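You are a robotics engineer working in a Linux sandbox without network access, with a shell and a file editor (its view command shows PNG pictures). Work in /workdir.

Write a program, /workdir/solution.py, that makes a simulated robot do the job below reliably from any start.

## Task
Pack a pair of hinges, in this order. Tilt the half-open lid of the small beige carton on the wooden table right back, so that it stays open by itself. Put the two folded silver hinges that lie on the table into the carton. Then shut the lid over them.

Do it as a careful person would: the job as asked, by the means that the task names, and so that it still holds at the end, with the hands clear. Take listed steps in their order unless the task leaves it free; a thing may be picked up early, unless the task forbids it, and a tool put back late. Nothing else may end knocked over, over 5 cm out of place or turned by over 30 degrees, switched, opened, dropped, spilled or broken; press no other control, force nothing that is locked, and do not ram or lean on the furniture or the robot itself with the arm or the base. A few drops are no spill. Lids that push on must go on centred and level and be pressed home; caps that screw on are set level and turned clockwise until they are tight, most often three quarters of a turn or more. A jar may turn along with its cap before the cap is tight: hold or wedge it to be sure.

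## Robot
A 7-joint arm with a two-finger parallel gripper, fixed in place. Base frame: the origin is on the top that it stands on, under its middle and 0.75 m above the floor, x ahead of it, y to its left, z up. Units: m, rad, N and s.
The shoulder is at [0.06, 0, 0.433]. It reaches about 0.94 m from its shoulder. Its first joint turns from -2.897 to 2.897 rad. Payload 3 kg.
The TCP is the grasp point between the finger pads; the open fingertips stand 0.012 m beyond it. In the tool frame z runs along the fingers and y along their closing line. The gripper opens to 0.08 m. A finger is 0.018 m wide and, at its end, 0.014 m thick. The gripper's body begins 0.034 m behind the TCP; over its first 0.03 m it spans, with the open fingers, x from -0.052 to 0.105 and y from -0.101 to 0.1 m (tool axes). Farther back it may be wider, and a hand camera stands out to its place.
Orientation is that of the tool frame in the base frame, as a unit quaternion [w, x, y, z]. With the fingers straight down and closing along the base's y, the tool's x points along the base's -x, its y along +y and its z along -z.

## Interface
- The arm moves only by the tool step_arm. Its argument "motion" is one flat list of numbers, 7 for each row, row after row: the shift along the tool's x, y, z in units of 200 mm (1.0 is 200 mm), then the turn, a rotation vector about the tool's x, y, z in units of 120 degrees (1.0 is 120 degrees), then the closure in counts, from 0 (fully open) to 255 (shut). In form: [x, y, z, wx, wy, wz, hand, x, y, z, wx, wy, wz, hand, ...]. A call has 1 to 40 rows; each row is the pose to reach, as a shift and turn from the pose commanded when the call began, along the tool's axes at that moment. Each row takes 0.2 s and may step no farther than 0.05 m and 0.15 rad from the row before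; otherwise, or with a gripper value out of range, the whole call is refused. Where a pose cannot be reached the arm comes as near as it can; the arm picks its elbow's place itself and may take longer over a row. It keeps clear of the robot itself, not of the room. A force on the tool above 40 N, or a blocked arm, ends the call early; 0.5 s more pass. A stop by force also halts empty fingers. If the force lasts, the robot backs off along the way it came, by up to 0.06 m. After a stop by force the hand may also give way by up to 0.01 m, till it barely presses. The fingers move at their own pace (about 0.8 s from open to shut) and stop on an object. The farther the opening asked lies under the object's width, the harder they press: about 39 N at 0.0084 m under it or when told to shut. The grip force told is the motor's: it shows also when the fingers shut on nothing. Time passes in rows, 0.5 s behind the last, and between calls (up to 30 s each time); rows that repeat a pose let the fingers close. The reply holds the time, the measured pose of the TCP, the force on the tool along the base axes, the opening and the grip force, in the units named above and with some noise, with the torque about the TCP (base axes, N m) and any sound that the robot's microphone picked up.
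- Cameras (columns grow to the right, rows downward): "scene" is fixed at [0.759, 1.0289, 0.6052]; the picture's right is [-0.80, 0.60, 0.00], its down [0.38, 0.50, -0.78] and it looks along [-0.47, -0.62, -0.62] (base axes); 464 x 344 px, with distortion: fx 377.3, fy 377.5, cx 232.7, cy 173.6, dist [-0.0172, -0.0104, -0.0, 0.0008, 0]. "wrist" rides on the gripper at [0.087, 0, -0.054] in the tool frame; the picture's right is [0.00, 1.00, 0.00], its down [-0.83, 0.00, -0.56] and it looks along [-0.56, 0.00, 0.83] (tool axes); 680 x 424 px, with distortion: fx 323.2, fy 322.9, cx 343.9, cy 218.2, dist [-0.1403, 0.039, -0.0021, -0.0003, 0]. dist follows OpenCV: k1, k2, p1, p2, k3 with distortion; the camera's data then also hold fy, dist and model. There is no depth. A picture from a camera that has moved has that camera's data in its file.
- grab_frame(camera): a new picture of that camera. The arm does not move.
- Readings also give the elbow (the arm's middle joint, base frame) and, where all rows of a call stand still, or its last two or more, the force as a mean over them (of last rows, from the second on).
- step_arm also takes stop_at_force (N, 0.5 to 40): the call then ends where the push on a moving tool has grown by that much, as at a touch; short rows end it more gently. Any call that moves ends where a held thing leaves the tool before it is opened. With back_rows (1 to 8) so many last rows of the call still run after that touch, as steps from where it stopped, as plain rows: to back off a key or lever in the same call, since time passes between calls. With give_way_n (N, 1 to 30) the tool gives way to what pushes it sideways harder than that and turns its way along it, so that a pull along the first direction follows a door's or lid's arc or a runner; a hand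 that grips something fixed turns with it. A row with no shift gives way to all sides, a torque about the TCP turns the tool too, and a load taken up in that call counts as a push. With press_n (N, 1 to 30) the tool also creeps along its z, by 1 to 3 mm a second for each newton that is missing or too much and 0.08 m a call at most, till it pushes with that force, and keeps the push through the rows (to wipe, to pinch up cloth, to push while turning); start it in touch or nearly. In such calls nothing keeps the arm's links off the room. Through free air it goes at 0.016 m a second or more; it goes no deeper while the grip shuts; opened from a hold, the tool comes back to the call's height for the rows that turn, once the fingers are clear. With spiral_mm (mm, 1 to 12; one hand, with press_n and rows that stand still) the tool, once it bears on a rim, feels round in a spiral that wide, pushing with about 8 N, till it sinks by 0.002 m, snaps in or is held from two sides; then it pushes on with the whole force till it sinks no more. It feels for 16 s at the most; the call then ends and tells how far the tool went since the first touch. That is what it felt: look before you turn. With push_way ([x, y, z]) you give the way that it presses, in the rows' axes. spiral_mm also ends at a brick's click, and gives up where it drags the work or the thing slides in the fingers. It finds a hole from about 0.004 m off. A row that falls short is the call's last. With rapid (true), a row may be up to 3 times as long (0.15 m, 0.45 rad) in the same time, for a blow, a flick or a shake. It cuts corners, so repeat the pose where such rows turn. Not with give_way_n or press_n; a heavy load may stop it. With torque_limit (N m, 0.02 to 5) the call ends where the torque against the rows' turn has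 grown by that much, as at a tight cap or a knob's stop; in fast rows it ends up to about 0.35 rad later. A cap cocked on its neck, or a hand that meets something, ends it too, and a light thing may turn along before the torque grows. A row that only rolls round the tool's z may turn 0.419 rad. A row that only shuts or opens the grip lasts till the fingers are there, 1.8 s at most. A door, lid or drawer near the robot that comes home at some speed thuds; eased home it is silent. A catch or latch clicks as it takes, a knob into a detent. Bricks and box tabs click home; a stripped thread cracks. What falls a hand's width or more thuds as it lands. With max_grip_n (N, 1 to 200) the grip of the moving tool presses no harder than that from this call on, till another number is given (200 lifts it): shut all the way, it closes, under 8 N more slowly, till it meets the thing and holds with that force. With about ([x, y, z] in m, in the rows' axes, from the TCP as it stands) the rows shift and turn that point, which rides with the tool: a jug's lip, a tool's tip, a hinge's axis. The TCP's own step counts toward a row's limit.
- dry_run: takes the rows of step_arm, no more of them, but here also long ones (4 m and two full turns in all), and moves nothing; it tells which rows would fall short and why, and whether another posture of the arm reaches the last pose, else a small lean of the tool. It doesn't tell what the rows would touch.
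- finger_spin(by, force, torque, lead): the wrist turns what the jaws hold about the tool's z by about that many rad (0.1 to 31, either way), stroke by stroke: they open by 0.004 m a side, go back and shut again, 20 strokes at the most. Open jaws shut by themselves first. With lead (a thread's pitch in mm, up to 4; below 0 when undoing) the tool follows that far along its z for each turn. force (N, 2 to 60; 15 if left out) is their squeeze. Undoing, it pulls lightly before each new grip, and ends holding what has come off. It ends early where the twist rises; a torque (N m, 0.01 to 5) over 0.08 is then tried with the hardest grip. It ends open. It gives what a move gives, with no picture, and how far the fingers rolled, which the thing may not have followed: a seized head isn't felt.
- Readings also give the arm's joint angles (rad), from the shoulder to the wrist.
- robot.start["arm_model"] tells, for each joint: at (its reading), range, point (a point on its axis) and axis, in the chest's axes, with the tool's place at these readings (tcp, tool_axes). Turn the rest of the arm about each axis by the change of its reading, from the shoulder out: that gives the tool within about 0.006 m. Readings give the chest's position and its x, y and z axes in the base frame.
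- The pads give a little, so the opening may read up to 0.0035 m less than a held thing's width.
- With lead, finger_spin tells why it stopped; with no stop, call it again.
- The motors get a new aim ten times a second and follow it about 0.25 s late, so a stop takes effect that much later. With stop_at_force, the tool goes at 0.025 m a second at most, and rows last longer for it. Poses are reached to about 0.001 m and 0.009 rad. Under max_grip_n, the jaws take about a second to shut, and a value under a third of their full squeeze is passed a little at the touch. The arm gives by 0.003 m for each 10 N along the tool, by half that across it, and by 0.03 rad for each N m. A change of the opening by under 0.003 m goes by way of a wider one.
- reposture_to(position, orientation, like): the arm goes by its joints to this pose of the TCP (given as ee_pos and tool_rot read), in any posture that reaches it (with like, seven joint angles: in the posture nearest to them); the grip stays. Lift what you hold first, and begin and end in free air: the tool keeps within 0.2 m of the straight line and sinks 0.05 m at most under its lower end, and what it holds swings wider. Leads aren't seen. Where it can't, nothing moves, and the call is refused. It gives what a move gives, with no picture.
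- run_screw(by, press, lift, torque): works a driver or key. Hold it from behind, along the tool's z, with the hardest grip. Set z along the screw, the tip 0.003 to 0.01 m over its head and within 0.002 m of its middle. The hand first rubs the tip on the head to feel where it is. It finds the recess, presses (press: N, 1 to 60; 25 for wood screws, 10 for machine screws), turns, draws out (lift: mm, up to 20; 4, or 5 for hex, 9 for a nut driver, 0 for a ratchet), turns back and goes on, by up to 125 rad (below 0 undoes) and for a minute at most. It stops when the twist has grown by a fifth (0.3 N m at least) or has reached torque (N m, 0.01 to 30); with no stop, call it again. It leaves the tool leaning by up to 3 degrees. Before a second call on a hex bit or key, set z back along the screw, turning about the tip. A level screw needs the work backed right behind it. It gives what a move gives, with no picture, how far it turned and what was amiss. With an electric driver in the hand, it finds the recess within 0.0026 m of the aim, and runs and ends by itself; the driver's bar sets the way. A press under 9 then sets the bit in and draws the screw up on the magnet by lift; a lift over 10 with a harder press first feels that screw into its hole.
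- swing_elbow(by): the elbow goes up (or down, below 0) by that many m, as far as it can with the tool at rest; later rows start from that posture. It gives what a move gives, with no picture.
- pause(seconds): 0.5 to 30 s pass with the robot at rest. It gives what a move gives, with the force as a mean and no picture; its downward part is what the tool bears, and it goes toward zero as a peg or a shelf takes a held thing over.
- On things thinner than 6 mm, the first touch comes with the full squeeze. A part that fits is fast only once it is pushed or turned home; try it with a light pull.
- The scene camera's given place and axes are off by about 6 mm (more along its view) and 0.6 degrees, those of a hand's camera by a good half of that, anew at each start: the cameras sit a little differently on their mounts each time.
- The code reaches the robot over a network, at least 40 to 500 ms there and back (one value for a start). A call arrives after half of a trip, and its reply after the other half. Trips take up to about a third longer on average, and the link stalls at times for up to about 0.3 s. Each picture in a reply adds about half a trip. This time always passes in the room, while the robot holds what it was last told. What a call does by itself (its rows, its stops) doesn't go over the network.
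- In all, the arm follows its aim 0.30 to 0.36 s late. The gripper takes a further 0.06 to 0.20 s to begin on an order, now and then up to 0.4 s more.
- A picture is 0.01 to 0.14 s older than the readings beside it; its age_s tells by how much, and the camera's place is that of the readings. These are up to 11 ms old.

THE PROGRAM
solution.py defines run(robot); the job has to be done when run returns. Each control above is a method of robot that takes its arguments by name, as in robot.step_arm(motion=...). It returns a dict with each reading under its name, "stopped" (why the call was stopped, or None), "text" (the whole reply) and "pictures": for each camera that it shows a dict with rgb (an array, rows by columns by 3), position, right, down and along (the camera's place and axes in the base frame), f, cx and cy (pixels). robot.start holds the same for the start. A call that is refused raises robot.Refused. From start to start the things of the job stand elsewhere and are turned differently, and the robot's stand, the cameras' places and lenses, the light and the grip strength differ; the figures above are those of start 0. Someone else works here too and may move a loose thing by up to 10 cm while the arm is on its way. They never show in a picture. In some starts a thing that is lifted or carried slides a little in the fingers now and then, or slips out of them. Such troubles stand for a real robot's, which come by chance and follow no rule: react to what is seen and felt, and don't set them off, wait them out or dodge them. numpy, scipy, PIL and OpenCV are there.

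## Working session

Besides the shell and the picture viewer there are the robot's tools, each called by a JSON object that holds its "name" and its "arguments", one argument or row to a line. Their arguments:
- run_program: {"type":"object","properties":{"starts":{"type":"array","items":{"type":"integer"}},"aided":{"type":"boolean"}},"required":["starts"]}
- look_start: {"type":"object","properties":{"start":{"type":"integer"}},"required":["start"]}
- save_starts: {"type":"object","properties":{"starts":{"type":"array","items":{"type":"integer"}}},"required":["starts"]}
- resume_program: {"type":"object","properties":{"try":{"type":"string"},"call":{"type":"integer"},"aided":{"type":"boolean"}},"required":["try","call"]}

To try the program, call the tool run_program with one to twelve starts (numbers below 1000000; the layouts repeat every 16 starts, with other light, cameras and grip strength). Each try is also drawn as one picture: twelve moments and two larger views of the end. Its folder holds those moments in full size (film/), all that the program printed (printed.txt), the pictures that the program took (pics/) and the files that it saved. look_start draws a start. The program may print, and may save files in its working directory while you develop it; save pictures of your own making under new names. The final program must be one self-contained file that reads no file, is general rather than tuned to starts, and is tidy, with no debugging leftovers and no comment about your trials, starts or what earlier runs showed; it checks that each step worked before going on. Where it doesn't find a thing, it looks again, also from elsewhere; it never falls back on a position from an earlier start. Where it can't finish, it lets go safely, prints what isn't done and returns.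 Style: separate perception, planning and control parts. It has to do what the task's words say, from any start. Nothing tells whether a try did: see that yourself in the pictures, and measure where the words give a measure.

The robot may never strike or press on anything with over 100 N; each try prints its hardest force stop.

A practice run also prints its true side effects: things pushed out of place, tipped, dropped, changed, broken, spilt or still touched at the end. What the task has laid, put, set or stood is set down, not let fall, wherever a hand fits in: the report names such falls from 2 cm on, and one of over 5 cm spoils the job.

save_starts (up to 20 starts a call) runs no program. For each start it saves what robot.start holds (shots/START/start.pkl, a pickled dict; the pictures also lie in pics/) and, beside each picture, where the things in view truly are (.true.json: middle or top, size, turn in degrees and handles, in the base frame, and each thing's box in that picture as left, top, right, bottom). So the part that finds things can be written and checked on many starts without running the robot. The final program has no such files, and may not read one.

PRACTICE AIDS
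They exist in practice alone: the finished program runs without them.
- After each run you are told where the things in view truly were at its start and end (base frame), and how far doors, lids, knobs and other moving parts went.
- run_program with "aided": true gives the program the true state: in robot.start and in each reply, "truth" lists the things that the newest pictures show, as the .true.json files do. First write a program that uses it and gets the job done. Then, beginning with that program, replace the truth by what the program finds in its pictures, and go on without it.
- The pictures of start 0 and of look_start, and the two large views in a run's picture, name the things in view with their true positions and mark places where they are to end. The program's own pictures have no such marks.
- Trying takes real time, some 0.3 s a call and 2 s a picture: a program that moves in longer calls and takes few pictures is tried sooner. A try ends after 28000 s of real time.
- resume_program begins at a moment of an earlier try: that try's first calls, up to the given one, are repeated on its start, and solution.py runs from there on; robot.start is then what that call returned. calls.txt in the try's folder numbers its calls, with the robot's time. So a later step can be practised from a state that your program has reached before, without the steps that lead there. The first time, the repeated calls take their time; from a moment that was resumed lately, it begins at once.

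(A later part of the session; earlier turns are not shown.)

```bash
cd /workdir; cat solution.py | sed -n 1,520p
```

```text
"""Pack two folded hinges: open the carton's lid, lay the hinges in, shut the lid.

The file has five parts: shapes, perception, planning, control and the job itself.
Lengths are in metres and angles in radians, in the robot's base frame; the table is z = 0.
"""
from contextlib import suppress
from copy import copy
from dataclasses import astuple, dataclass, replace
from functools import cache
from itertools import combinations, pairwise, product

import cv2
import numpy as np
from scipy.optimize import least_squares, minimize
from scipy.spatial.transform import Rotation

rad = np.radians
UP = np.array([0.0, 0.0, 1.0])
SHOULDER = np.array([0.06, 0.0, 0.433])


class Trouble(Exception):
    """A step that cannot be finished."""


# ======================================================================================
# Shapes
# ======================================================================================

HINGE_HALF = np.array([0.0375, 0.0104, 0.0026])
LEAF_LENGTH, KNUCKLE = 0.0194, 0.0026
CARTON_HALF_LENGTH, CARTON_HALF_WIDTH, CARTON_HEIGHT, CARD = 0.0475, 0.017, 0.027, 0.0015
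LID_LENGTH, LID_STOP = 0.035, rad(150)
FLAP_RADIUS, FLAP_DEPTH, FLAP_HALF_LENGTH = 0.0322, 0.0082, 0.0427

FINGER_TIP, FINGER_HALF_WIDTH, FINGER_THICKNESS, MAX_OPENING = 0.012, 0.009, 0.014, 0.08
CAMERA_PLACE, CAMERA_SLANT = np.array([0.087, 0.0, -0.054]), rad(34.3)


def level(angle):
    """The level unit vector that points at this angle."""
    return np.array([np.cos(angle), np.sin(angle), 0.0])


def bearing(vector):
    return float(np.arctan2(vector[1], vector[0]))


def turn(rotation_vector):
    return cv2.Rodrigues(np.asarray(rotation_vector, float))[0]


def turn_between(first, second):
    """The rotation vector from one set of axes to another, along the first."""
    return Rotation.from_matrix(first.T @ second).as_rotvec()


def gap(first, second):
    """The distance between two places, seen from above."""
    return float(np.hypot(first[0] - second[0], first[1] - second[1]))


@dataclass(frozen=True)
class Pose:
    """A place and three axes (the columns of a rotation matrix)."""
    place: np.ndarray
    axes: np.ndarray

    def outer(self, points):
        return self.place + np.asarray(points) @ self.axes.T

    def inner(self, points):
        return (np.asarray(points) - self.place) @ self.axes

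    def shifted(self, shift):
        return Pose(self.place + shift, self.axes)

    def backed(self, distance):
        return self.shifted(-distance * self.axes[:, 2])

    def carrying(self, pose):
        return Pose(self.outer(pose.place), self.axes @ pose.axes)

    def holding(self, pose):
        return Pose(self.inner(pose.place), self.axes.T @ pose.axes)


CORNERS = np.array([[x, y, z] for x in (-1, 1) for y in (-1, 1) for z in (-1, 1)], float)
EDGES = np.array([(i, i | bit) for i in range(8) for bit in (1, 2, 4) if not i & bit])


@cache
def edge_points(half):
    """Points 3 mm apart along all twelve edges of a box."""
    return np.vstack([np.linspace(a, b, 2 + int(np.linalg.norm(b - a) / 0.003)) for a, b in (CORNERS * half)[EDGES]])


@dataclass(frozen=True)
class Box:
    pose: Pose
    half: np.ndarray

    @staticmethod
    def spanning(frame, low, high):
        low, high = np.array(low, float), np.array(high, float)
        return Box(Pose(frame.outer((low + high) / 2), frame.axes), np.abs(high - low) / 2)

    def grown(self, margin):
        return Box(self.pose, np.maximum(self.half + margin, 0))

    def corners(self):
        return self.pose.outer(CORNERS * self.half)

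    def outline(self):
        return self.pose.outer(edge_points(tuple(self.half.round(5))))

    def distance(self, points):
        """Signed distances of points from the box."""
        beyond = np.abs(self.pose.inner(points)) - self.half
        return np.linalg.norm(np.maximum(beyond, 0), axis=-1) + np.minimum(beyond.max(-1), 0)


BASE = Pose(np.zeros(3), np.eye(3))
STAND = Box.spanning(BASE, [-0.25, -0.125, 0.06], [0.15, 0.212, 0.105])


def level_pose(x, y, z, yaw):
    return Pose(np.array([x, y, z]), turn(UP * yaw))


def hinge_box(pose):
    """A folded hinge: its x runs along the knuckle, its z through the leaves."""
    return Box(pose, HINGE_HALF)


def finger_boxes(tool, opening):
    steps = [(FINGER_TIP, -0.007, FINGER_THICKNESS), (-0.007, -0.02, 0.022), (-0.02, -0.034, 0.028)]
    return [Box.spanning(tool, [-FINGER_HALF_WIDTH, side * opening / 2, front],
                         [FINGER_HALF_WIDTH, side * (opening / 2 + thickness), back])
            for front, back, thickness in steps for side in (-1, 1)]


def finger_shades(tool, opening):
    """Boxes that cover all that the hand's camera sees of the fingers and their links."""
    links = [Box.spanning(tool, [-0.012, side * (opening / 2 + inner), front],
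                          [0.013, side * (opening / 2 + outer), back])
             for inner, outer, front, back in ((0.002, 0.03, -0.008, -0.02), (0.005, 0.05, -0.018, -0.04))
             for side in (-1, 1)]
    return [box.grown(0.0012) for box in finger_boxes(tool, opening)] + links


def palm_boxes(tool):
    return [Box.spanning(tool, [-0.052, -0.045, -0.2], [0.045, 0.045, -0.034]),
            Box.spanning(tool, [-0.033, -0.103, -0.1], [0.033, 0.103, -0.034]),
            Box.spanning(tool, [0.03, -0.028, -0.11], [0.112, 0.028, -0.034])]


@dataclass(frozen=True)
class Hinge:
    """A hinge at rest, with its x along the knuckle. Its leaves gape by an angle, and it lies on
    one of them or stands on both like a roof."""
    x: float
    y: float
    yaw: float
    gape: float = 0.0
    roof: bool = False

    @property
    def place(self):
        return np.array([self.x, self.y, 0.0])

    @property
    def frame(self):
        return level_pose(self.x, self.y, KNUCKLE, self.yaw)

    @property
    def folded(self):
        return self.gape < rad(14) and not self.roof

    def _leaves(self, knuckle):
        first, (a, b, _) = (-(np.pi + self.gape) / 2 if self.roof else 0.0), HINGE_HALF
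        return [Box.spanning(Pose(knuckle.place, knuckle.axes @ turn([angle, 0, 0])),
                             [-a, LEAF_LENGTH - 2 * b, 0], [a, LEAF_LENGTH, side * KNUCKLE])
                for angle, side in ((first, -1), (first + self.gape, 1))]

    def knuckle_frame(self):
        corners = np.vstack([leaf.corners() for leaf in self._leaves(BASE)])
        low, high = corners.min(0), corners.max(0)
        return self.frame.carrying(Pose(np.array([0, -(low[1] + high[1]) / 2, -low[2] - KNUCKLE]), BASE.axes))

    def boxes(self):
        return self._leaves(self.knuckle_frame()) if self.gape or self.roof else [hinge_box(self.frame)]


@dataclass(frozen=True)
class Carton:
    """The carton: its x runs along the lid's fold and its y from the fold to the front."""
    x: float
    y: float
    yaw: float
    lid: float

    @property
    def frame(self):
        return level_pose(self.x, self.y, 0.0, self.yaw)

    @property
    def place(self):
        return np.array([self.x, self.y, 0.0])

    def shifted(self, shift):
        return replace(self, x=self.x + shift[0], y=self.y + shift[1])

    def lid_frame(self, angle=None):
        """At the fold: y runs out along the lid and z through its printed face."""
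        fold = np.array([0.0, -CARTON_HALF_WIDTH, CARTON_HEIGHT])
        return self.frame.carrying(Pose(fold, turn([self.lid if angle is None else angle, 0, 0])))

    def body_box(self):
        a, b = CARTON_HALF_LENGTH, CARTON_HALF_WIDTH
        return Box.spanning(self.frame, [-a, -b, 0], [a, b, CARTON_HEIGHT])

    def mouth(self):
        a, b = CARTON_HALF_LENGTH - CARD, CARTON_HALF_WIDTH - CARD
        return Box.spanning(self.frame, [-a, -b, CARTON_HEIGHT], [a, b, CARTON_HEIGHT])

    def lid_boxes(self):
        lid, a, f = self.lid_frame(), CARTON_HALF_LENGTH, FLAP_HALF_LENGTH
        return [Box.spanning(lid, [-a, 0, -CARD / 2], [a, LID_LENGTH, CARD / 2]),
                Box.spanning(lid, [-f, FLAP_RADIUS - CARD / 2, -FLAP_DEPTH], [f, FLAP_RADIUS + CARD / 2, 0])]

    def boxes(self):
        return [self.body_box()] + self.lid_boxes()

    def overhang(self):
        """The room under the open lid, out of which nothing can be lifted."""
        a, b = CARTON_HALF_LENGTH, CARTON_HALF_WIDTH
        return Box.spanning(self.frame, [-a, -b + LID_LENGTH * np.cos(self.lid), 0], [a, -b, CARTON_HEIGHT + 0.008])


# ======================================================================================
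# Perception
# ======================================================================================

@dataclass(frozen=True)
class Tint:
    """A mix of log red, green and blue that doesn't change with the light's strength, and by how
    much the thing stands out from the wooden table in it."""
    mix: tuple
    contrast: float


STEEL = Tint((-1.0, 0.0, 1.0), 0.2)
SLOPING_STEEL = Tint(STEEL.mix, 0.11)
BEIGE = Tint((-0.56, 1.0, -0.44), 0.044)
PEN_WIDTH = 0.6
FALL_REACH = 0.2
MOUNT_SPREAD = np.array([0.003, 0.003, 0.003, 0.006, 0.006, 0.006, 0.006])


class View:
    """A picture without its lens distortion, and the place that it was taken from."""

    def __init__(self, picture):
        rgb, pad = np.asarray(picture["rgb"], np.float32), 40
        self.given_focal = np.array([picture["f"], picture.get("fy", picture["f"])], float)
        self.middle = np.array([picture["cx"], picture["cy"]], float) + pad
        lens = np.array([[self.given_focal[0], 0, picture["cx"]], [0, self.given_focal[1], picture["cy"]], [0, 0, 1]])
        padded = lens + np.array([[0, 0, pad], [0, 0, pad], [0, 0, 0]])
        maps = cv2.initUndistortRectifyMap(lens, np.array(picture.get("dist", np.zeros(5)), float), None, padded,
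                                           (rgb.shape[1] + 2 * pad, rgb.shape[0] + 2 * pad), cv2.CV_32FC1)
        self.colour = cv2.remap(np.log(cv2.GaussianBlur(rgb, (0, 0), 0.8) + 8), *maps, cv2.INTER_LINEAR,
                                borderMode=cv2.BORDER_REPLICATE)
        self.seen = cv2.remap(np.ones(rgb.shape[:2], np.float32), *maps, cv2.INTER_LINEAR) > 0.99
        axes = np.column_stack([picture["right"], picture["down"], picture["along"]])
        self.given = Pose(np.array(picture["position"], float), Rotation.from_matrix(axes).as_matrix())
        self.correct(np.zeros(7))

    def correct(self, mount):
        """Allow for how the camera sits: a shift, a turn and a change of its focal length."""
        self.eye = self.given.carrying(Pose(mount[:3], turn(mount[3:6])))
        self.focal = self.given_focal * (1 + mount[6])

    def project(self, points):
        local = self.eye.inner(points)
        return self.middle + self.focal * local[..., :2] / np.maximum(local[..., 2:], 0.005)

    def on_table(self, pixels):
        rays = np.column_stack([(pixels - self.middle) / self.focal, np.ones(len(pixels))]) @ self.eye.axes.T
        return self.eye.place - rays * self.eye.place[2] / rays[:, 2:]

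    def silhouette(self, boxes, window=None):
        """How much of each pixel of the window the boxes cover."""
        rows, columns = window or (slice(0, self.seen.shape[0]), slice(0, self.seen.shape[1]))
        mask = np.zeros((rows.stop - rows.start, columns.stop - columns.start), np.uint8)
        for box in boxes:
            pixels = self.project(box.corners()) - (columns.start, rows.start)
            cv2.fillConvexPoly(mask, cv2.convexHull(np.round(pixels * 16).astype(np.int32)), 255, cv2.LINE_AA, 4)
        return mask.astype(np.float32) / 255

    def without(self, boxes):
        """This view with what the boxes cover taken as not seen."""
        view = copy(self)
        view.seen = self.seen & (self.silhouette(boxes) == 0)
        return view

    def tint(self, tint):
        return self.colour @ np.array(tint.mix, np.float32)

    def contours(self):
        shade = self.colour.mean(-1)
        slope = np.hypot(cv2.Sobel(shade, cv2.CV_32F, 1, 0), cv2.Sobel(shade, cv2.CV_32F, 0, 1))
        return cv2.GaussianBlur(np.minimum(slope, 0.5), (0, 0), 1.5)

    def sample(self, image, points):
        """The image's values at a grid of points."""
        return cv2.remap(image, self.project(points).astype(np.float32), None, cv2.INTER_LINEAR)

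    def from_above(self, image, centre, reach, pitch):
        """The image laid out on the table's plane, which of it was seen, and where each pixel lies."""
        line = np.arange(-reach, reach, pitch)
        places = np.stack([*np.meshgrid(centre[0] + line, centre[1] + line), np.zeros((len(line),) * 2)], -1)
        return self.sample(image, places), self.sample(self.seen.astype(np.float32), places) > 0.99, places


def grain_matches(first, second, search, half=20):
    """Pairs of places at which two plans of the table show the same patch of grain."""
    (a, seen_a, places), (b, seen_b, _) = first, second
    border, pitch, pairs = half + search, places[0, 1, 0] - places[0, 0, 0], []
    for row, column in product(range(border, len(a) - border, 24), repeat=2):
        patch = np.s_[row - half:row + half + 1, column - half:column + half + 1]
        if seen_a[patch].all() and seen_b[patch].all():
            around = b[row - border:row + border + 1, column - border:column + border + 1]
            likeness = cv2.matchTemplate(around, a[patch], cv2.TM_CCOEFF_NORMED)
            _, best, _, (x, y) = cv2.minMaxLoc(likeness)
            if best > 0.7 and 0 < min(x, y) and max(x, y) < 2 * search:
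                low, high = likeness[[y, y - 1], [x - 1, x]], likeness[[y, y + 1], [x + 1, x]]
                shift = np.array([x, y]) - search + (low - high) / (2 * (low + high - 2 * best) - 1e-9)
                pairs.append((places[row, column], places[row, column] + pitch * np.append(shift, 0)))
    return np.array(pairs).reshape(-1, 2, 3)


def mount_error(views, centre):
    """How the hand's camera really sits: so that the table's grain lies alike in all views."""
    def plan(view):
        shade, seen, places = view.from_above(view.colour.mean(-1), centre, 0.2, 0.0007)
        grain = cv2.GaussianBlur(shade, (0, 0), 1.0) - cv2.GaussianBlur(shade, (0, 0), 6)
        return np.clip(grain, -0.08, 0.08), seen, places

    def misfits(mount, matches):
        for view in views:
            view.correct(mount)
        apart = [(a.on_table(in_a) - b.on_table(in_b))[:, :2].ravel() for a, b, in_a, in_b in matches]
        return np.concatenate([1000 * part for part in apart] + [0.2 * mount / MOUNT_SPREAD])

    mount = np.zeros(7)
    for search, scatter in ((20, 1.0), (5, 0.3)):
        misfits(mount, [])
        matches = []
        for (a, plan_a), (b, plan_b) in combinations([(view, plan(view)) for view in views], 2):
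            pairs = grain_matches(plan_a, plan_b, search)
            matches.append((a, b, a.project(pairs[:, 0]), b.project(pairs[:, 1])))
        mount = least_squares(misfits, mount, args=(matches,), loss="cauchy", f_scale=scatter, x_scale=0.003).x
    return mount if np.all(np.abs(mount) < 4 * MOUNT_SPREAD) else np.zeros(7)


class Patch:
    """The part of a view round a thing, with each pixel's evidence for it from -1 to 1."""

    def __init__(self, view, tint, boxes, margin):
        grown = [box.grown(margin) for box in boxes]
        pixels = view.project(np.vstack([box.corners() for box in grown]))
        size = np.array(view.seen.shape[::-1])
        low = np.clip(pixels.min(0), 0, size - 1).astype(int)
        high = np.clip(pixels.max(0), low + 1, size).astype(int)
        self.view, self.window = view, np.s_[low[1]:high[1], low[0]:high[0]]
        self.seen = view.seen[self.window]
        values = view.tint(tint)[self.window]
        around = self.seen & (view.silhouette([box.grown(0.003) for box in boxes], self.window) == 0)
        self.table = np.median(values[around]) if around.any() else values.max()
        self.evidence = np.clip(4 * (values - self.table) / tint.contrast - 2, -1, 1).astype(np.float32) * self.seen
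        self.pitch = view.eye.inner(boxes[0].pose.place)[2] / view.focal[0]

    def ignoring(self, other):
        """Leave out the pixels that speak for another thing."""
        self.seen = self.seen & (cv2.blur(other.evidence, (3, 3)) < 0.5)
        self.evidence *= self.seen
        return self

    def score(self, boxes):
        """The area that speaks for the boxes, less the area that speaks against them."""
        drawn = [box.grown(-PEN_WIDTH * self.pitch) for box in boxes]
        return float(np.vdot(self.view.silhouette(drawn, self.window), self.evidence)) * self.pitch ** 2

    def agreement(self, boxes, holes=()):
        """From 0 to 1: how well the thing fills the boxes' outline, but for the holes, and stops at it."""
        inside = self.view.silhouette(boxes, self.window) > 0.5
        near = self.view.silhouette([box.grown(0.005) for box in boxes], self.window) > 0.5
        counted = self.seen & (self.view.silhouette(holes, self.window) < 0.5)
        found = counted & (self.evidence > 0)
        if (inside & self.seen).sum() < 0.3 * self.view.silhouette(boxes).sum() or (inside & counted).sum() < 20:
            return 0.0
        return (inside & found).sum() / ((inside & counted) | (near & found)).sum()


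def descend(cost, start, size, tries):
    simplex = np.vstack([start, start + size * np.eye(len(start))])
    return minimize(cost, start, method="Nelder-Mead",
                    options=dict(initial_simplex=simplex, xatol=0.02, fatol=np.inf, maxfev=tries))


def best_fit(patches, shape, starts, steps):
    """The numbers for which shape(numbers) gives the boxes that fit the patches best, and their score."""
    def cost(scaled):
        boxes = shape(scaled * steps)
        return -sum(patch.score(boxes) for patch in patches)

    steps = np.array(steps)
    best = min((descend(cost, np.array(start) / steps, 1.0, 120) for start in starts), key=lambda fit: fit.fun)
    best = descend(cost, descend(cost, best.x, -0.5, 200).x, 0.2, 200)
    return best.x * steps, -best.fun


def blobs(view, tint, lengths, widths, least_filled):
    """(x, y, yaw) of the oblong spots of this tint, as if they lay on the table; the boldest first."""
    pitch = 0.002
    centre = view.on_table(view.middle[None])[0]
    values, seen, places = view.from_above(view.tint(tint), centre, min(0.8, 1.4 * view.eye.place[2]), pitch)
    if not seen.any():
        return []
    values = cv2.GaussianBlur(np.where(seen, values, np.median(values[seen])), (0, 0), 1.2)
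    disc = cv2.getStructuringElement(cv2.MORPH_ELLIPSE, (int(widths[1] / pitch) | 1,) * 2)
    ground = cv2.morphologyEx(cv2.GaussianBlur(values, (0, 0), 2.5), cv2.MORPH_OPEN, disc)
    bold = (values - ground) / tint.contrast
    spots = []
    for threshold in (0.55, 0.8):
        mask = cv2.morphologyEx((bold > threshold).astype(np.uint8), cv2.MORPH_OPEN, np.ones((4, 4), np.uint8))
        for contour in cv2.findContours(mask, cv2.RETR_EXTERNAL, cv2.CHAIN_APPROX_SIMPLE)[0]:
            middle, sides, angle = cv2.minAreaRect(contour)
            width, length = pitch * (np.sort(sides) + 1)
            filled = cv2.contourArea(contour) / max(1.0, sides[0] * sides[1])
            place = places[0, 0, :2] + pitch * np.array(middle)
            if (lengths[0] < length < lengths[1] and widths[0] < width < widths[1] and filled > least_filled
                    and gap(place, SHOULDER) < 1.05 and all(gap(place, spot[1:]) > 0.015 for spot in spots)):
                spots.append((-filled, *place, rad(angle + (90 if sides[0] < sides[1] else 0))))
    return [spot[1:] for spot in sorted(spots)]


def fit_carton(views, guesses, lid_known=False):
    """The carton near one of the guesses that fits the views best, and its worst agreement."""
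    def carton(numbers):
        return Carton(*numbers[:3], guesses[0].lid if lid_known else np.clip(numbers[3], 0, LID_STOP + rad(4)))

    count = 3 if lid_known else 4
    around = guesses[0].boxes()
    patches = [Patch(view, BEIGE, around, 0.035).ignoring(Patch(view, STEEL, around, 0.035)) for view in views]
    numbers, _ = best_fit(patches, lambda numbers: carton(numbers).boxes(),
                          [astuple(guess)[:count] for guess in guesses], [0.004, 0.004, 0.06, 0.15][:count])
    best = carton(numbers)
    holes = [] if rad(20) < best.lid < rad(100) else [best.mouth()]
    return best, min(patch.agreement(best.boxes(), holes) for patch in patches)


def carton_guesses(x, y, yaw, lids=(rad(65), rad(10), rad(140))):
    """Either side of a spot may be the front, and of an open carton the spot may be the lid alone."""
    return [Carton(x, y, yaw + flip, lid).shifted(shift * level(yaw + flip + np.pi / 2))
            for lid in lids for shift in ((0.015, 0.032) if lid > np.pi / 2 else (0.0,)) for flip in (0, np.pi)]


def carton_spots(view):
    """A hinge in the carton takes a bite out of its spot. Dark green has the same tint but isn't pale."""
    def is_pale(spot):
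        inside = view.seen & (view.silhouette([Carton(*spot, 0.0).body_box()]) > 0.5)
        return inside.any() and np.percentile(shade[inside], 90) > np.median(shade[view.seen]) - 0.15

    shade = view.colour.mean(-1)
    return list(filter(is_pale, blobs(view, BEIGE, (0.075, 0.15), (0.024, 0.095), 0.4)))


def hinge_spots(view, tint):
    return blobs(view, tint, (0.055, 0.105), (0.012, 0.055), 0.6)


def fit_hinge(views, guess, may_gape=False, tint=STEEL):
    """The hinge near the guess that fits the views best, and its worst agreement."""
    patches = [Patch(view, tint, guess.boxes(), 0.022) for view in views]
    start, steps = [guess.x, guess.y, guess.yaw], [0.003, 0.003, 0.06]
    start, score = best_fit(patches, lambda numbers: Hinge(*numbers).boxes(), [start], steps)
    fits = [(1.02 * score, Hinge(*start))]
    for roof, flips in ((False, (0, np.pi)), (True, (0,))) if may_gape else ():
        def hinge(numbers):
            return Hinge(*numbers[:3], np.clip(numbers[3], 0, np.pi), roof)

        starts = [[*start[:2], start[2] + flip, gape] for flip in flips for gape in rad([35, 90, 150])]
        numbers, score = best_fit(patches, lambda numbers: hinge(numbers).boxes(), starts, steps + [0.3])
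        fits.append((score, hinge(numbers)))
    best = max(fits, key=lambda fit: fit[0])[1]
    return best, min(patch.agreement(best.boxes()) for patch in patches)


def carton_in(views, last, lid_known):
    """The carton where it last was or else anywhere in the views, or None."""
    lids = [last.lid] if lid_known else [last.lid, *rad([5, 65, 110, 145])]
    best, agreement = fit_carton(views, [replace(last, lid=lid) for lid in lids], lid_known)
    if agreement < 0.85:
        for spot in [spot for spot in carton_spots(views[-1]) if gap(spot, last.place) < 0.2][:3]:
            other, other_agreement = fit_carton(views, carton_guesses(*spot, lids), lid_known)
            if other_agreement > agreement + 0.03:
                best, agreement = other, other_agreement
    return best if agreement > 0.62 else None


def fit_fallen_hinge(views, guess):
    """A fall may have spread the leaves, and a sloping leaf mirrors the table and looks dull."""
    bright = fit_hinge(views, guess, may_gape=True)
    if bright[1] > 0.85:
        return bright
    return max(bright, fit_hinge(views, guess, may_gape=True, tint=SLOPING_STEEL), key=lambda fit: fit[1])
```

View /workdir/runs/034_start1010/film.png

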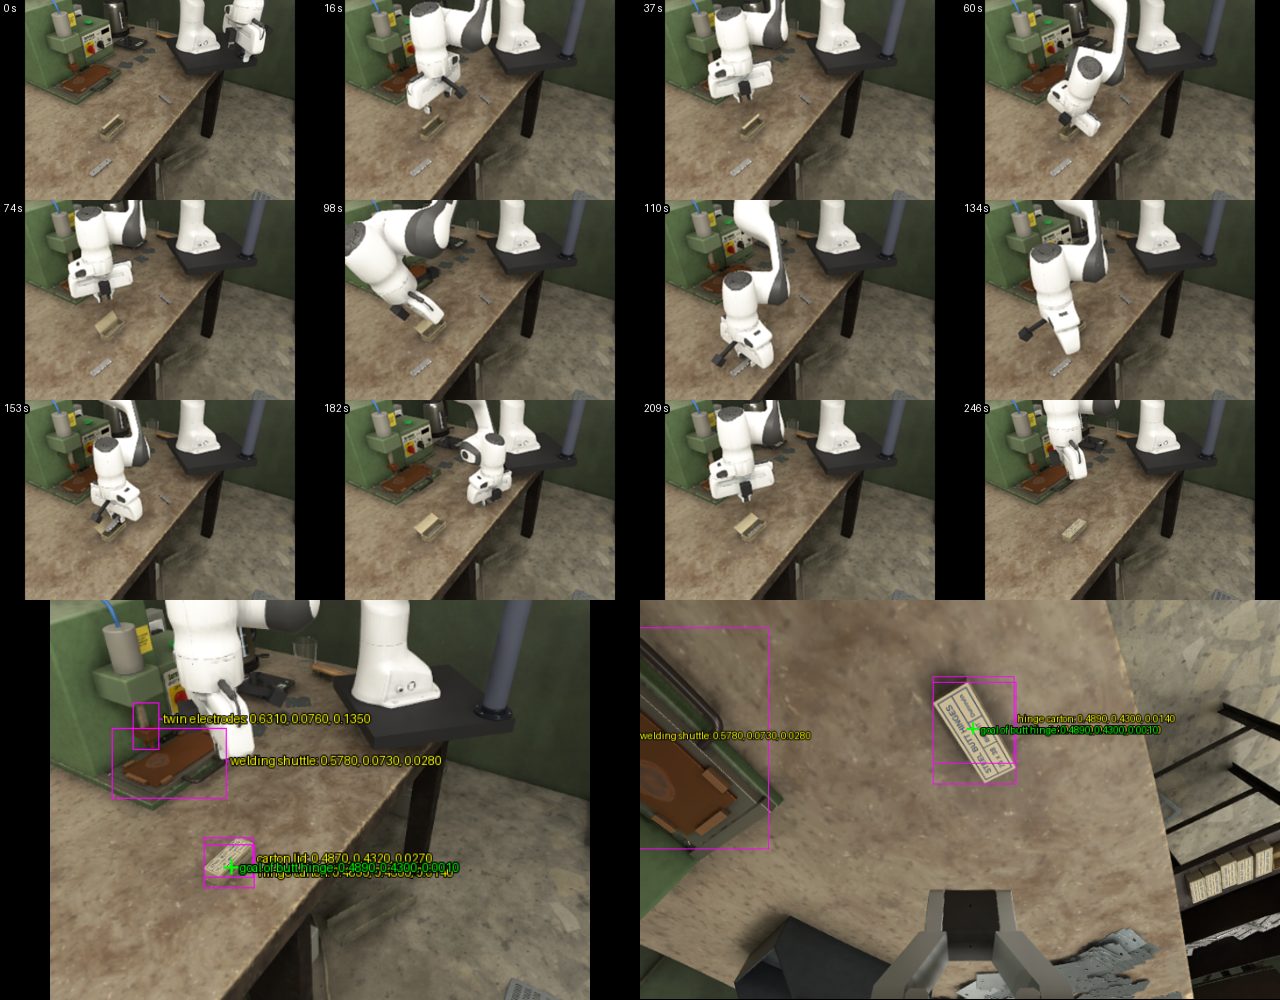

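```bash
cd /workdir; sed -n 520,1060p solution.py
```

```text
def hinges_in(view, fall=None, least=0.8):
    """The hinges in a view, the likeliest first. Near the place of a fall they needn't look folded."""
    fits = [fit_hinge([view], Hinge(*spot)) for spot in hinge_spots(view, STEEL)[:10]]
    hinges = [hinge for hinge, agreement in sorted(fits, key=lambda fit: -fit[1]) if agreement > least]
    for tint in (SLOPING_STEEL, STEEL) if fall is not None else ():
        for spot in hinge_spots(view, tint):
            if gap(spot, fall) < FALL_REACH and all(gap(spot, hinge.place) > 0.015 for hinge in hinges):
                hinge, agreement = fit_hinge([view], Hinge(*spot), tint=tint)
                hinges += [hinge] if agreement > 0.55 else []
    return hinges


def hinges_on_table(views, fall):
    """The hinges that two views from different sides show in the same places. What lies lower or
    higher than the table seems to shift between them."""
    first, second = (hinges_in(view, fall, 0.82) for view in views)
    return [hinge for hinge in second if any(gap(hinge.place, other.place) < 0.014 for other in first)]


def carton_on_table(views):
    """The carton that two views from different sides show in the same place, or None."""
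    first, second = (carton_spots(view) for view in views)
    spots = [spot for spot in second if any(gap(spot, other) < 0.05 for other in first)]
    carton, agreement = max((fit_carton(views, carton_guesses(*spot)) for spot in spots[:3]),
                            key=lambda fit: fit[1], default=(None, 0.0))
    return carton if agreement > 0.66 else None


def pattern_of(values):
    """A grid of values as a unit vector, with less weight on lines that run all along its rows."""
    values = values - values.mean(1, keepdims=True) / 2 - values.mean() / 2
    return values / (np.linalg.norm(values) + 1e-9)


class Markings:
    """The holes, joints and rim of a hinge in the fingers, by which it is followed while it is carried."""

    def __init__(self, view, tool, held):
        self.held = held
        self.heel = held.outer([FINGER_HALF_WIDTH - HINGE_HALF[0], 0, 0])
        along, across = np.meshgrid(np.arange(-0.016, 0.0385, 0.0006), np.arange(-0.0115, 0.0116, 0.0006))
        self.points = np.stack([along, across, np.full_like(along, -KNUCKLE)], -1)
        self.pattern = self._read(view.contours(), view, tool, np.zeros(5))

    def _slid(self, numbers):
        rotation = turn([0, *numbers[3:]])
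        return Pose(self.heel + numbers[:3] + rotation @ (self.held.place - self.heel), rotation @ self.held.axes)

    def _read(self, contours, view, tool, numbers):
        return pattern_of(view.sample(contours, tool.carrying(self._slid(numbers)).outer(self.points)))

    def follow(self, view, tool):
        """Where the hinge now sits in the tool's frame, slid along the pads or tipped about its heel,
        and how alike it looks, from 0 to 1."""
        contours, steps = view.contours(), np.array([0.002, 0.0007, 0.002, 0.05, 0.015])

        def cost(scaled):
            likeness = np.vdot(self._read(contours, view, tool, scaled * steps), self.pattern)
            return 0.004 * np.linalg.norm(scaled) - likeness

        grid = [np.array([x, 0, z, pitch, 0.0]) for x in range(-6, 7) for z in (-2, 0, 2) for pitch in range(-16, 5)]
        best = min((descend(cost, start, 0.7, 300) for start in sorted(grid, key=cost)[:6]), key=lambda fit: fit.fun)
        return self._slid(best.x * steps), -best.fun


def steel_on(view, carton):
    """How many square metres of steel show through the carton's mouth, and how many on the lid or over the rim."""
    patch = Patch(view, STEEL, carton.boxes(), 0.02)
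    mouth = view.silhouette([carton.mouth().grown(0.0005)], patch.window) > 0.5
    collar = carton.mouth().grown(np.array([0.012, 0.012, 0.0]))
    rest = (view.silhouette(carton.boxes() + [collar], patch.window) > 0.5) & ~mouth
    steel = cv2.morphologyEx((patch.evidence > 0).astype(np.uint8), cv2.MORPH_OPEN, np.ones((3, 3), np.uint8)) > 0
    return (steel & mouth).sum() * patch.pitch ** 2, (steel & rest).sum() * patch.pitch ** 2


def bare_table(view, hinge):
    """A test of whether a box lies over bare table, as the view shows it round the hinge."""
    bare = view.seen.copy()
    for tint, most in ((STEEL, 0.4), (BEIGE, 0.85)):
        excess = cv2.GaussianBlur(view.tint(tint), (0, 0), 2) - Patch(view, tint, hinge.boxes(), 0.02).table
        bare &= (-0.9 < excess / tint.contrast) & (excess / tint.contrast < most)
    bare |= view.silhouette([box.grown(0.004) for box in hinge.boxes()]) > 0

    def is_bare(box):
        corners = view.project(box.corners())
        in_view = (corners > 0).all() and (corners < bare.shape[::-1]).all()
        return in_view and bare[view.silhouette([box]) > 0].mean() > 0.97

    return is_bare


# ======================================================================================
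# Planning
# ======================================================================================

UPPER_ARM, FOREARM, FOREARM_KINK, WRIST_BACK, WRIST_SIDE = 0.3266, 0.3928, 0.2116, 0.207, 0.088
WRIST_SPAN, WRIST_BEND = (0.225, 0.715), rad(30)
WRIST_TWIST = (rad(70), rad(380))
TRAVEL_HEIGHT, SURVEY_HEIGHT = 0.09, 0.46
PINCH_OPENING, PICK_OPENING, RELEASE_OPENING = 0.019, 0.036, 0.027
PINCH_RADIUS, PINCH_END = 0.023, rad(119)
CARRY_HEIGHT, CARRY_ROOM, WAITING_DISTANCE, TOW = 0.011, 0.006, 0.058, 0.025


def tool_axes(heading, lean=0.0):
    """Fingers down and the camera's side at this heading; a lean points the fingers that way."""
    ahead = level(heading)
    return np.column_stack([ahead, np.cross(-UP, ahead), -UP]) @ turn([0, lean, 0])


def tool_with(point, at, axes):
    """The pose with these axes that brings a point of the tool to a place."""
    return Pose(at - axes @ np.asarray(point), axes)


def azimuth(place):
    return bearing(place - SHOULDER)


def swing_of(pose):
    """The rotation vector that takes fingers from straight down to this pose's lean."""
    axis = np.cross(-UP, pose.axes[:, 2])
    size = np.linalg.norm(axis)
    return axis if size < 1e-9 else axis / size * np.arctan2(size, -pose.axes[2, 2])


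def twist_of(pose):
    """The hand's heading from the arm's own, counted round the way that the last joint can go."""
    heading = bearing(turn(-swing_of(pose)) @ pose.axes[:, 0])
    return (heading - azimuth(pose.place) - rad(45)) % (2 * np.pi) + rad(45)


def wrist_span(pose):
    """How far the wrist is from the shoulder."""
    x, y, z = pose.backed(WRIST_BACK).inner(SHOULDER)
    return float(np.hypot(np.hypot(x, y) - WRIST_SIDE, z))


def wrist_bend(pose):
    """By how much the fingers point farther outward than the forearm, with the elbow up."""
    along, wrist = pose.axes[:, 2], pose.backed(WRIST_BACK).place
    outward = level(azimuth(wrist))
    side = outward - (outward @ along) * along
    wrist = wrist - WRIST_SIDE * side / np.linalg.norm(side) - SHOULDER
    span = np.linalg.norm(wrist)
    dip = (np.arctan2(-wrist[2], wrist @ outward) + FOREARM_KINK
           + np.arccos(np.clip((FOREARM ** 2 + span ** 2 - UPPER_ARM ** 2) / (2 * FOREARM * span), -1, 1)))
    forearm = np.cos(dip) * outward - np.sin(dip) * UP
    return float(np.sign(dip - np.arctan2(-along[2], along @ outward)) * np.arccos(np.clip(forearm @ along, -1, 1)))


def in_reach(pose):
    return (WRIST_SPAN[0] <= wrist_span(pose) <= WRIST_SPAN[1] and wrist_bend(pose) <= WRIST_BEND
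            and WRIST_TWIST[0] <= twist_of(pose) <= WRIST_TWIST[1])


def within_reach(pose, margin=0.003):
    """The pose, drawn in or pushed out as far as the arm needs."""
    outward = level(azimuth(pose.place))
    for _ in range(150):
        span = wrist_span(pose)
        if span > WRIST_SPAN[1] - margin:
            pose = pose.shifted(-0.002 * outward)
        elif span < WRIST_SPAN[0] + margin or wrist_bend(pose) > WRIST_BEND:
            pose = pose.shifted(0.002 * outward)
        else:
            break
    return pose


def easy_joints(pose):
    """Joint angles near which the arm holds this pose with its elbow up."""
    return [azimuth(pose.place), 0.4, 0.0, 2.3, 0.0, 0.6, np.pi - twist_of(pose)]


def clearance(first, second):
    """The least distance between two groups of boxes; below zero they overlap."""
    least = 0.05
    for a in first:
        for b in second:
            if b.distance(a.pose.place) - np.linalg.norm(a.half) < least:
                least = min(least, a.distance(b.outline()).min(), b.distance(a.outline()).min())
    return least


def hand_clearance(tool, opening, obstacles):
    """The hand's distance from the obstacles, and the palm's from the table."""
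    palm = palm_boxes(tool)
    lowest = min(box.corners()[:, 2].min() for box in palm)
    return min(lowest - 0.01, clearance(palm + finger_boxes(tool, opening), obstacles))


def sweep(start, goal, pivot=(0, 0, 0), step=0.04):
    """Poses in which a point of the tool goes straight while the wrist turns the way that it can."""
    twists, swings = (twist_of(start), twist_of(goal)), (swing_of(start), swing_of(goal))
    first, last = start.outer(pivot), goal.outer(pivot)
    count = 2 + int(max(np.linalg.norm(last - first), 0.16 * abs(twists[1] - twists[0])) / step)
    for share in np.linspace(0, 1, count):
        twist = twists[0] + share * (twists[1] - twists[0])
        heading = azimuth(start.place + share * (goal.place - start.place)) + twist
        axes = turn(swings[0] + share * (swings[1] - swings[0])) @ tool_axes(heading)
        yield tool_with(pivot, first + share * (last - first), axes)


def raised(pose, is_clear):
    """The lowest pose in reach above this one that passes a test."""
    poses = (within_reach(pose.shifted(lift * UP), margin=0.0) for lift in np.arange(0, 0.2, 0.003))
    return next(filter(is_clear, poses), pose.shifted(0.2 * UP))


def travel(start, goal, height=TRAVEL_HEIGHT):
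    """Up, across and down, keeping off the stand. From a survey the way may lead over tall things."""
    height = max(height, start.place[2] if start.place[2] > SURVEY_HEIGHT - 0.05 else 0.0)
    ends = (pose.shifted(max(0.0, height - pose.place[2]) * UP) for pose in (start, goal))
    return [raised(within_reach(pose), lambda pose: clearance(palm_boxes(pose), [STAND]) > 0.012)
            for pose in sweep(*ends)] + [goal]


def view_pose(target, heading, distance, lean=0.0):
    """The pose from which the hand's camera looks at the target, or the nearest in reach."""
    twist = np.clip((heading - azimuth(target) - rad(45)) % (2 * np.pi) + rad(45), rad(85), rad(365))
    sight = np.array([-np.sin(CAMERA_SLANT), 0, np.cos(CAMERA_SLANT)])
    pose = tool_with(CAMERA_PLACE + distance * sight, target, tool_axes(azimuth(target) + twist, lean))
    return within_reach(pose.shifted(max(0.0, TRAVEL_HEIGHT - pose.place[2]) * UP), margin=0.01)


def survey_poses(target, twist):
    """Two poses above everything on the table that look at the target from different sides."""
    poses = [view_pose(target, azimuth(target) + twist, 0.56, lean) for lean in rad([45, 15])]
    return [within_reach(pose.shifted((SURVEY_HEIGHT - pose.place[2]) * UP), margin=0.02) for pose in poses]


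def handy_heading(place, axis):
    """Of the two headings along an axis, the one nearer to the middle of the wrist's range."""
    return min((axis, axis + np.pi), key=lambda h: abs(twist_of(Pose(place, tool_axes(h))) - rad(215)))


def lid_views(carton):
    """From before and behind one end: between them the outlines tell any angle of the lid."""
    along, front = level(handy_heading(carton.place, carton.yaw)), carton.frame.axes[:, 1]
    target = carton.frame.outer([0, -0.005, 0.03])
    return [view_pose(target, bearing(along + side * front), 0.2) for side in (-1.5, 0.6)]


def tip_toward(axes, way):
    """The corner, edge or face of the shut fingertips that lies farthest along a way."""
    tips = np.array([[x * FINGER_HALF_WIDTH, y * FINGER_THICKNESS, FINGER_TIP] for x in (-1, 1) for y in (-1, 1)])
    ahead = tips @ axes.T @ way
    return tips[ahead > ahead.max() - 0.0002].mean(0)


def first_in_reach(paths):
    for path in paths:
        if all(in_reach(pose) for pose in path):
            return path
    raise Trouble("it is out of the arm's reach")


def stances(place, axis):
    """(heading, lean) along an axis: upright first, then leaning outward for a longer reach."""
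    heading = handy_heading(place, axis)
    for lean in rad([0, 10, 20, 30]):
        for way in (heading, heading + np.pi):
            yield way, lean * np.sign(np.cos(way - azimuth(place)))


def pinch_arc(carton):
    """Fingers along the lid, with their pads on both its faces below the flap, swinging it about its
    fold for as far as the palm stays off the table."""
    def pinch(angle, heading, lean):
        lid = carton.lid_frame(angle)
        along, out = level(heading), -lid.axes[:, 1]
        return Pose(lid.outer([0, PINCH_RADIUS, 0]),
                    np.column_stack([along, np.cross(out, along), out]) @ turn([0, lean, 0]))

    angles = np.linspace(carton.lid, PINCH_END, 2 + int(abs(PINCH_END - carton.lid) / rad(3)))
    return first_in_reach([pinch(angle, *stance) for angle in angles] for stance in stances(carton.place, carton.yaw))


def past_flap(pinch, carton, distance):
    """A pose this far out along the lid from a pinch, with the lid and its flap midway between the fingers."""
    inward = pinch.axes[:, 1] * np.sign(pinch.axes[:, 1] @ carton.frame.axes[:, 1])
    out = np.cross(inward, carton.frame.axes[:, 0])
    shift = (FLAP_DEPTH - CARD / 2) / 2 * inward + distance * out * np.sign(out[2])
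    return within_reach(pinch.shifted(shift), margin=0.0)


def flap_press_arc(carton):
    """The shut fingertips ride on the flap's edge and take the lid down to its stop."""
    edges = [carton.lid_frame(angle).outer([0, FLAP_RADIUS, -FLAP_DEPTH]) - 0.0005 * UP
             for angle in np.arange(carton.lid - rad(4), LID_STOP + rad(2), rad(3))]
    holds = (tool_axes(*stance) for stance in stances(carton.place, carton.yaw))
    return first_in_reach([tool_with(tip_toward(axes, -UP), edge, axes) for edge in edges] for axes in holds)


def closing_arc(fold, angle, length, thickness, overlap):
    """The shut fingers take a lid's or leaf's edge up from behind, then its outer face down.
    The fold's x is the axis and its y is where the edge ends up."""
    front, touches = fold.axes[:, 1], []
    for now in np.linspace(angle, 0, 2 + int(angle / rad(6))):
        swung = Pose(fold.place, fold.axes @ turn([now, 0, 0]))
        touch = (swung.outer([0, length, thickness]) - overlap * UP if now > np.pi / 2
                 else swung.outer([0, length - overlap, thickness]))
        touches.append(np.maximum(touch, [-np.inf, -np.inf, 0.002]))
    touches.insert(0, touches[0] - 0.008 * front + (0.008 * UP if angle < rad(60) else 0))
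    across = handy_heading(fold.place, bearing(front))
    holds = (tool_axes(*stance) for stance in [(across, 0.0), *stances(fold.place, bearing(fold.axes[:, 0]))])
    return first_in_reach([tool_with(tip_toward(axes, front - UP), touch, axes) for touch in touches] for axes in holds)


def shutting_arc(carton):
    return closing_arc(carton.lid_frame(0.0), carton.lid, LID_LENGTH, CARD / 2, 0.007)


def folding_arc(hinge):
    return closing_arc(hinge.knuckle_frame(), hinge.gape, LEAF_LENGTH, KNUCKLE, 0.005)


def squeeze_pose(hinge):
    """Fingers on the table on both sides of a hinge's middle."""
    holds = (tool_axes(*stance) for stance in stances(hinge.place, hinge.yaw))
    return first_in_reach([tool_with(tip_toward(axes, -UP), hinge.place + 0.0005 * UP, axes)] for axes in holds)[0]


def probe_pose(carton, height):
    """The shut fingers fit into the carton lengthwise; they lean so that the palm clears the lid."""
    back = -carton.frame.axes[:, 1]
    heading = handy_heading(carton.place, bearing(back))
    holds = (tool_axes(way, rad(10) * (level(way) @ back)) for way in (heading, heading + np.pi))
    middle = carton.place + 0.002 * back + (height + FINGER_HALF_WIDTH * np.sin(rad(10))) * UP
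    return first_in_reach([tool_with([0, 0, FINGER_TIP], middle, axes)] for axes in holds)[0]


def rim_sweeps(carton):
    """The shut fingertips pass just over each end wall and the front wall, from outside to inside."""
    pose, (along, front, _) = probe_pose(carton, CARTON_HEIGHT + 0.001), carton.frame.axes.T
    end, side = CARTON_HALF_LENGTH + FINGER_THICKNESS, CARTON_HALF_WIDTH + FINGER_HALF_WIDTH
    return [(pose.shifted((wall + 0.035) * way), pose.shifted((wall - 0.005) * way))
            for way, wall in ((front, side), (along, end), (-along, end))]


def pick_pose(hinge, heading, lean):
    """Grip a hinge across one end, with the rest of it pointing to the camera's side."""
    ahead = level(hinge.yaw) * np.sign(np.cos(heading - hinge.yaw))
    heel = hinge.place - (HINGE_HALF[0] - 0.001) * ahead
    return tool_with([-FINGER_HALF_WIDTH, 0, FINGER_TIP], heel, tool_axes(bearing(ahead), lean))


def hover_over(pose, height):
    return within_reach(pose.shifted(height * UP), margin=0.0)


def pick_choices(hinge, obstacles, room=0.003):
    """(heading, lean) of the grips that the hand fits into and reaches, the best first."""
    choices = []
    if clearance(hinge.boxes(), obstacles) < 0.001:
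        return choices
    for heading, lean in product((hinge.yaw, hinge.yaw + np.pi), rad([10, 5, 15, 0, 20, 25])):
        pose = pick_pose(hinge, heading, lean)
        if in_reach(pose):
            free = min(hand_clearance(p, PICK_OPENING, obstacles) for p in (pose, hover_over(pose, 0.025)))
            if free > room:
                cost = abs(lean - rad(4)) - 40 * min(free, 0.012) + 20 * max(0, wrist_span(pose) - 0.70)
                choices.append((cost, heading, lean))
    return [choice[1:] for choice in sorted(choices)]


def drag_touches(hinge, obstacles):
    """Poses in which the shut fingertips press on a hinge, the most upright first."""
    touches = []
    for lean, along, heading in product(rad([0, 8, 12, 15, 18, 21, 25, 30]), (0, -0.014, 0.014, -0.026, 0.026),
                                        rad(np.arange(0, 360, 10))):
        axes = tool_axes(heading, lean)
        pose = tool_with(tip_toward(axes, -UP), hinge.frame.outer([along, 0, KNUCKLE]), axes)
        if len(touches) < 80 and in_reach(pose):
            room = min(hand_clearance(p, 0.0, obstacles) for p in (pose, pose.backed(0.02)))
            touches += [(lean + 10 * abs(along) - 30 * min(room, 0.008), pose)] if room > 0.003 else []
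    return [pose for _, pose in sorted(touches, key=lambda touch: touch[0])]


def drag_path(hinge, obstacles, is_bare, room):
    """The poses of the shortest slide over bare table to where the hinge has room and can be gripped, or None."""
    def slide(distance, way, twist, share):
        return Hinge(*(hinge.place + share * distance * level(way))[:2], hinge.yaw + share * twist)

    moves = sorted(product((0.025, 0.045, 0.07, 0.1, 0.13), rad(np.arange(0, 360, 20)), rad([0, -30, 30, -60, 60])),
                   key=lambda move: move[0] + 0.04 * abs(move[2]))
    touches = drag_touches(hinge, obstacles)
    least = min(0.004, clearance(Hinge(hinge.x, hinge.y, hinge.yaw).boxes(), obstacles)) - 0.001
    for move in moves:
        hinges = [slide(*move, share) for share in np.linspace(0, 1, 6)]
        if (clearance(hinges[-1].boxes(), obstacles) > room and is_bare(hinge_box(hinges[-1].frame).grown(0.008))
                and all(clearance(h.boxes(), obstacles) > least for h in hinges[1:-1])
                and pick_choices(hinges[-1], obstacles, room=0.007)):
            for touch in touches:
                path = [h.frame.carrying(hinge.frame.holding(touch)) for h in hinges]
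                if all(map(in_reach, path)) and all(hand_clearance(pose, 0.0, obstacles) > 0.002 for pose in path[1:]):
                    return path
    return None


def towing_path(carton, hinge):
    """The shut fingers, just inside the carton, draw it by one wall a little away from a hinge."""
    local, half = carton.frame.inner(hinge.place)[:2], np.array([CARTON_HALF_LENGTH, CARTON_HALF_WIDTH])
    axis = np.argmax(np.abs(local) - half)
    away = -carton.frame.axes[:, axis] * np.sign(local[axis])
    play = half[axis] - CARD - (FINGER_THICKNESS, FINGER_HALF_WIDTH)[axis]
    return [probe_pose(carton.shifted(distance * away), 0.018) for distance in (max(0.0, play - 0.008), play + TOW)]


def placing_pose(carton, held, heading, floor):
    """The fingers don't fit into the carton: they stay over its rim and slant the hinge's free end
    down to the floor, no more steeply than they must. Returns None where no slant will do."""
    ahead = level(carton.yaw) * np.sign(np.cos(heading - carton.yaw))
    toe, obstacles = held.outer([HINGE_HALF[0], 0, KNUCKLE]), carton.boxes()
    for lift, slant in product((0.0, 0.004, 0.008, 0.012), rad(np.arange(16, 38))):
        at = carton.place + (HINGE_HALF[0] - 0.001) * ahead + (floor + lift) * UP
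        pose = tool_with(toe, at, tool_axes(bearing(ahead), -slant) @ held.axes.T)
        if in_reach(pose) and hand_clearance(pose, RELEASE_OPENING, obstacles) > 0.0015:
            return pose
    return None


def carried_over(pose, held, obstacles):
    """The pose, raised just enough for the hand and its hinge to clear the table and the obstacles."""
    def is_clear(pose):
        hinge = hinge_box(pose.carrying(held))
        return (hinge.corners()[:, 2].min() > CARRY_HEIGHT and clearance([hinge], obstacles) > CARRY_ROOM
                and hand_clearance(pose, 2 * HINGE_HALF[1], obstacles) > CARRY_ROOM)

    return raised(pose, is_clear)


def lined_up(carton, held, placing, x, y):
    """Upright fingers, turned as for placing, with the hinge on the table at a place in the carton's frame."""
    return tool_with(held.place, carton.frame.outer([x, y, KNUCKLE]), tool_axes(bearing(placing.axes[:, 0])))


def carry_path(start, carton, held, placing, obstacles):
    """Round the carton to its front, low over the table: a hinge that falls far springs open."""
    x, y, _ = carton.frame.inner(start.outer(held.place))
    side = np.copysign(0.11, x)
    if y > 0.04:
        corners = [(np.clip(x, -0.07, 0.07), 0.075)]
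    else:
        corners = [(side, 0.075)] if abs(x) > 0.11 else [(side, y), (side, 0.075)]
    stops = [start] + [lined_up(carton, held, placing, *corner) for corner in corners + [(0, WAITING_DISTANCE)]]
    poses = [carried_over(pose, held, obstacles) for leg in pairwise(stops) for pose in sweep(*leg, held.place, 0.02)]
    heights = [max(pose.place[2] for pose in poses[max(0, k - 1):k + 2]) for k in range(len(poses))]
    return [hover_over(pose, height - pose.place[2]) for pose, height in zip(poses, heights)]


def hop_path(start, carton, held, placing):
    """Up, with a halt that keeps the corner sharp, and across the front wall to the mouth."""
    over = carried_over(lined_up(carton, held, placing, 0, 0), held, carton.boxes())
    corner = start.shifted(max(0.0, over.place[2] - start.place[2]) * UP)
    return [corner, corner, over]


def best_placing(carton, held, floor, hand, bent_outward):
    """The placing pose that turns the wrist least from where the hand is, or None."""
    def cost(pose):
        return (abs(twist_of(pose) - twist_of(hand)) + 100 * max(0, wrist_span(pose) - 0.70)
                + 10 * (bent_outward and wrist_bend(pose) < 0))

    poses = [placing_pose(carton, held, carton.yaw + flip, floor) for flip in (0, np.pi)]
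    return min((pose for pose in poses if pose is not None), key=cost, default=None)


# ======================================================================================
# Control
# ======================================================================================

SKIM, GIVE = 0.0005, 0.0003


class Interrupted(Exception):
    """A move that ended before its last pose."""


class FellShort(Interrupted):
    """A move whose poses the joints could not follow."""


class Arm:
    """Moves the hand through poses given in the base frame."""

    def __init__(self, robot):
        self.robot = robot
        self.closure = 0.0
        self._note(robot.start)
        self.aim = self.pose

    def _note(self, reading):
        self.reading = reading
        w, x, y, z = reading["tool_rot"]
        self.pose = Pose(np.array(reading["ee_pos"], float), Rotation.from_quat([x, y, z, w]).as_matrix())

    @property
    def opening(self):
        return float(self.reading["gripper_width"])

    def _rows(self, poses):
        return [float(value) for pose in poses for value in (
            *self.aim.inner(pose.place) / 0.2, *turn_between(self.aim.axes, pose.axes) / rad(120), self.closure)]

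    def _steps(self, poses, step):
        steps, last = [], self.aim
        for pose in poses:
            shift, rotation = pose.place - last.place, turn_between(last.axes, pose.axes)
            count = 1 + int(max(np.linalg.norm(shift) / step, np.linalg.norm(rotation) / 0.14))
            steps += [Pose(last.place + shift * k / count, last.axes @ turn(rotation * k / count))
                      for k in range(1, count + 1)]
            last = pose
        return steps

    def move(self, poses, step=0.04, rest=1, bearing_down=False, **options):
        """Go through the poses. In free air the next move starts from the measured pose, which takes
        out the servo's error; while bearing down on something it starts from the commanded one."""
        steps = self._steps(poses, step)
        steps += steps[-1:] * rest
        while steps:
            turned = np.array([np.linalg.norm(turn_between(self.aim.axes, p.axes)) for p in steps[:40]])
            count = int(np.argmax(turned > 2.8)) or len(turned)
            part, steps = steps[:count], steps[count:]
            self._note(self.robot.step_arm(motion=self._rows(part), **options))
            self.aim = part[-1]
            astray = (np.linalg.norm(self.pose.place - self.aim.place) > 0.008
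                      or np.linalg.norm(turn_between(self.pose.axes, self.aim.axes)) > 0.04)
            if (reason := self.reading["stopped"]) or astray:
                self.aim = self.pose
                raise Interrupted(reason) if reason else FellShort("the arm fell short")
        if not bearing_down:
            self.aim = self.pose

    def go(self, pose, height=TRAVEL_HEIGHT):
        self.move(travel(self.pose, pose, height))

    @property
    def wrist_flipped(self):
```

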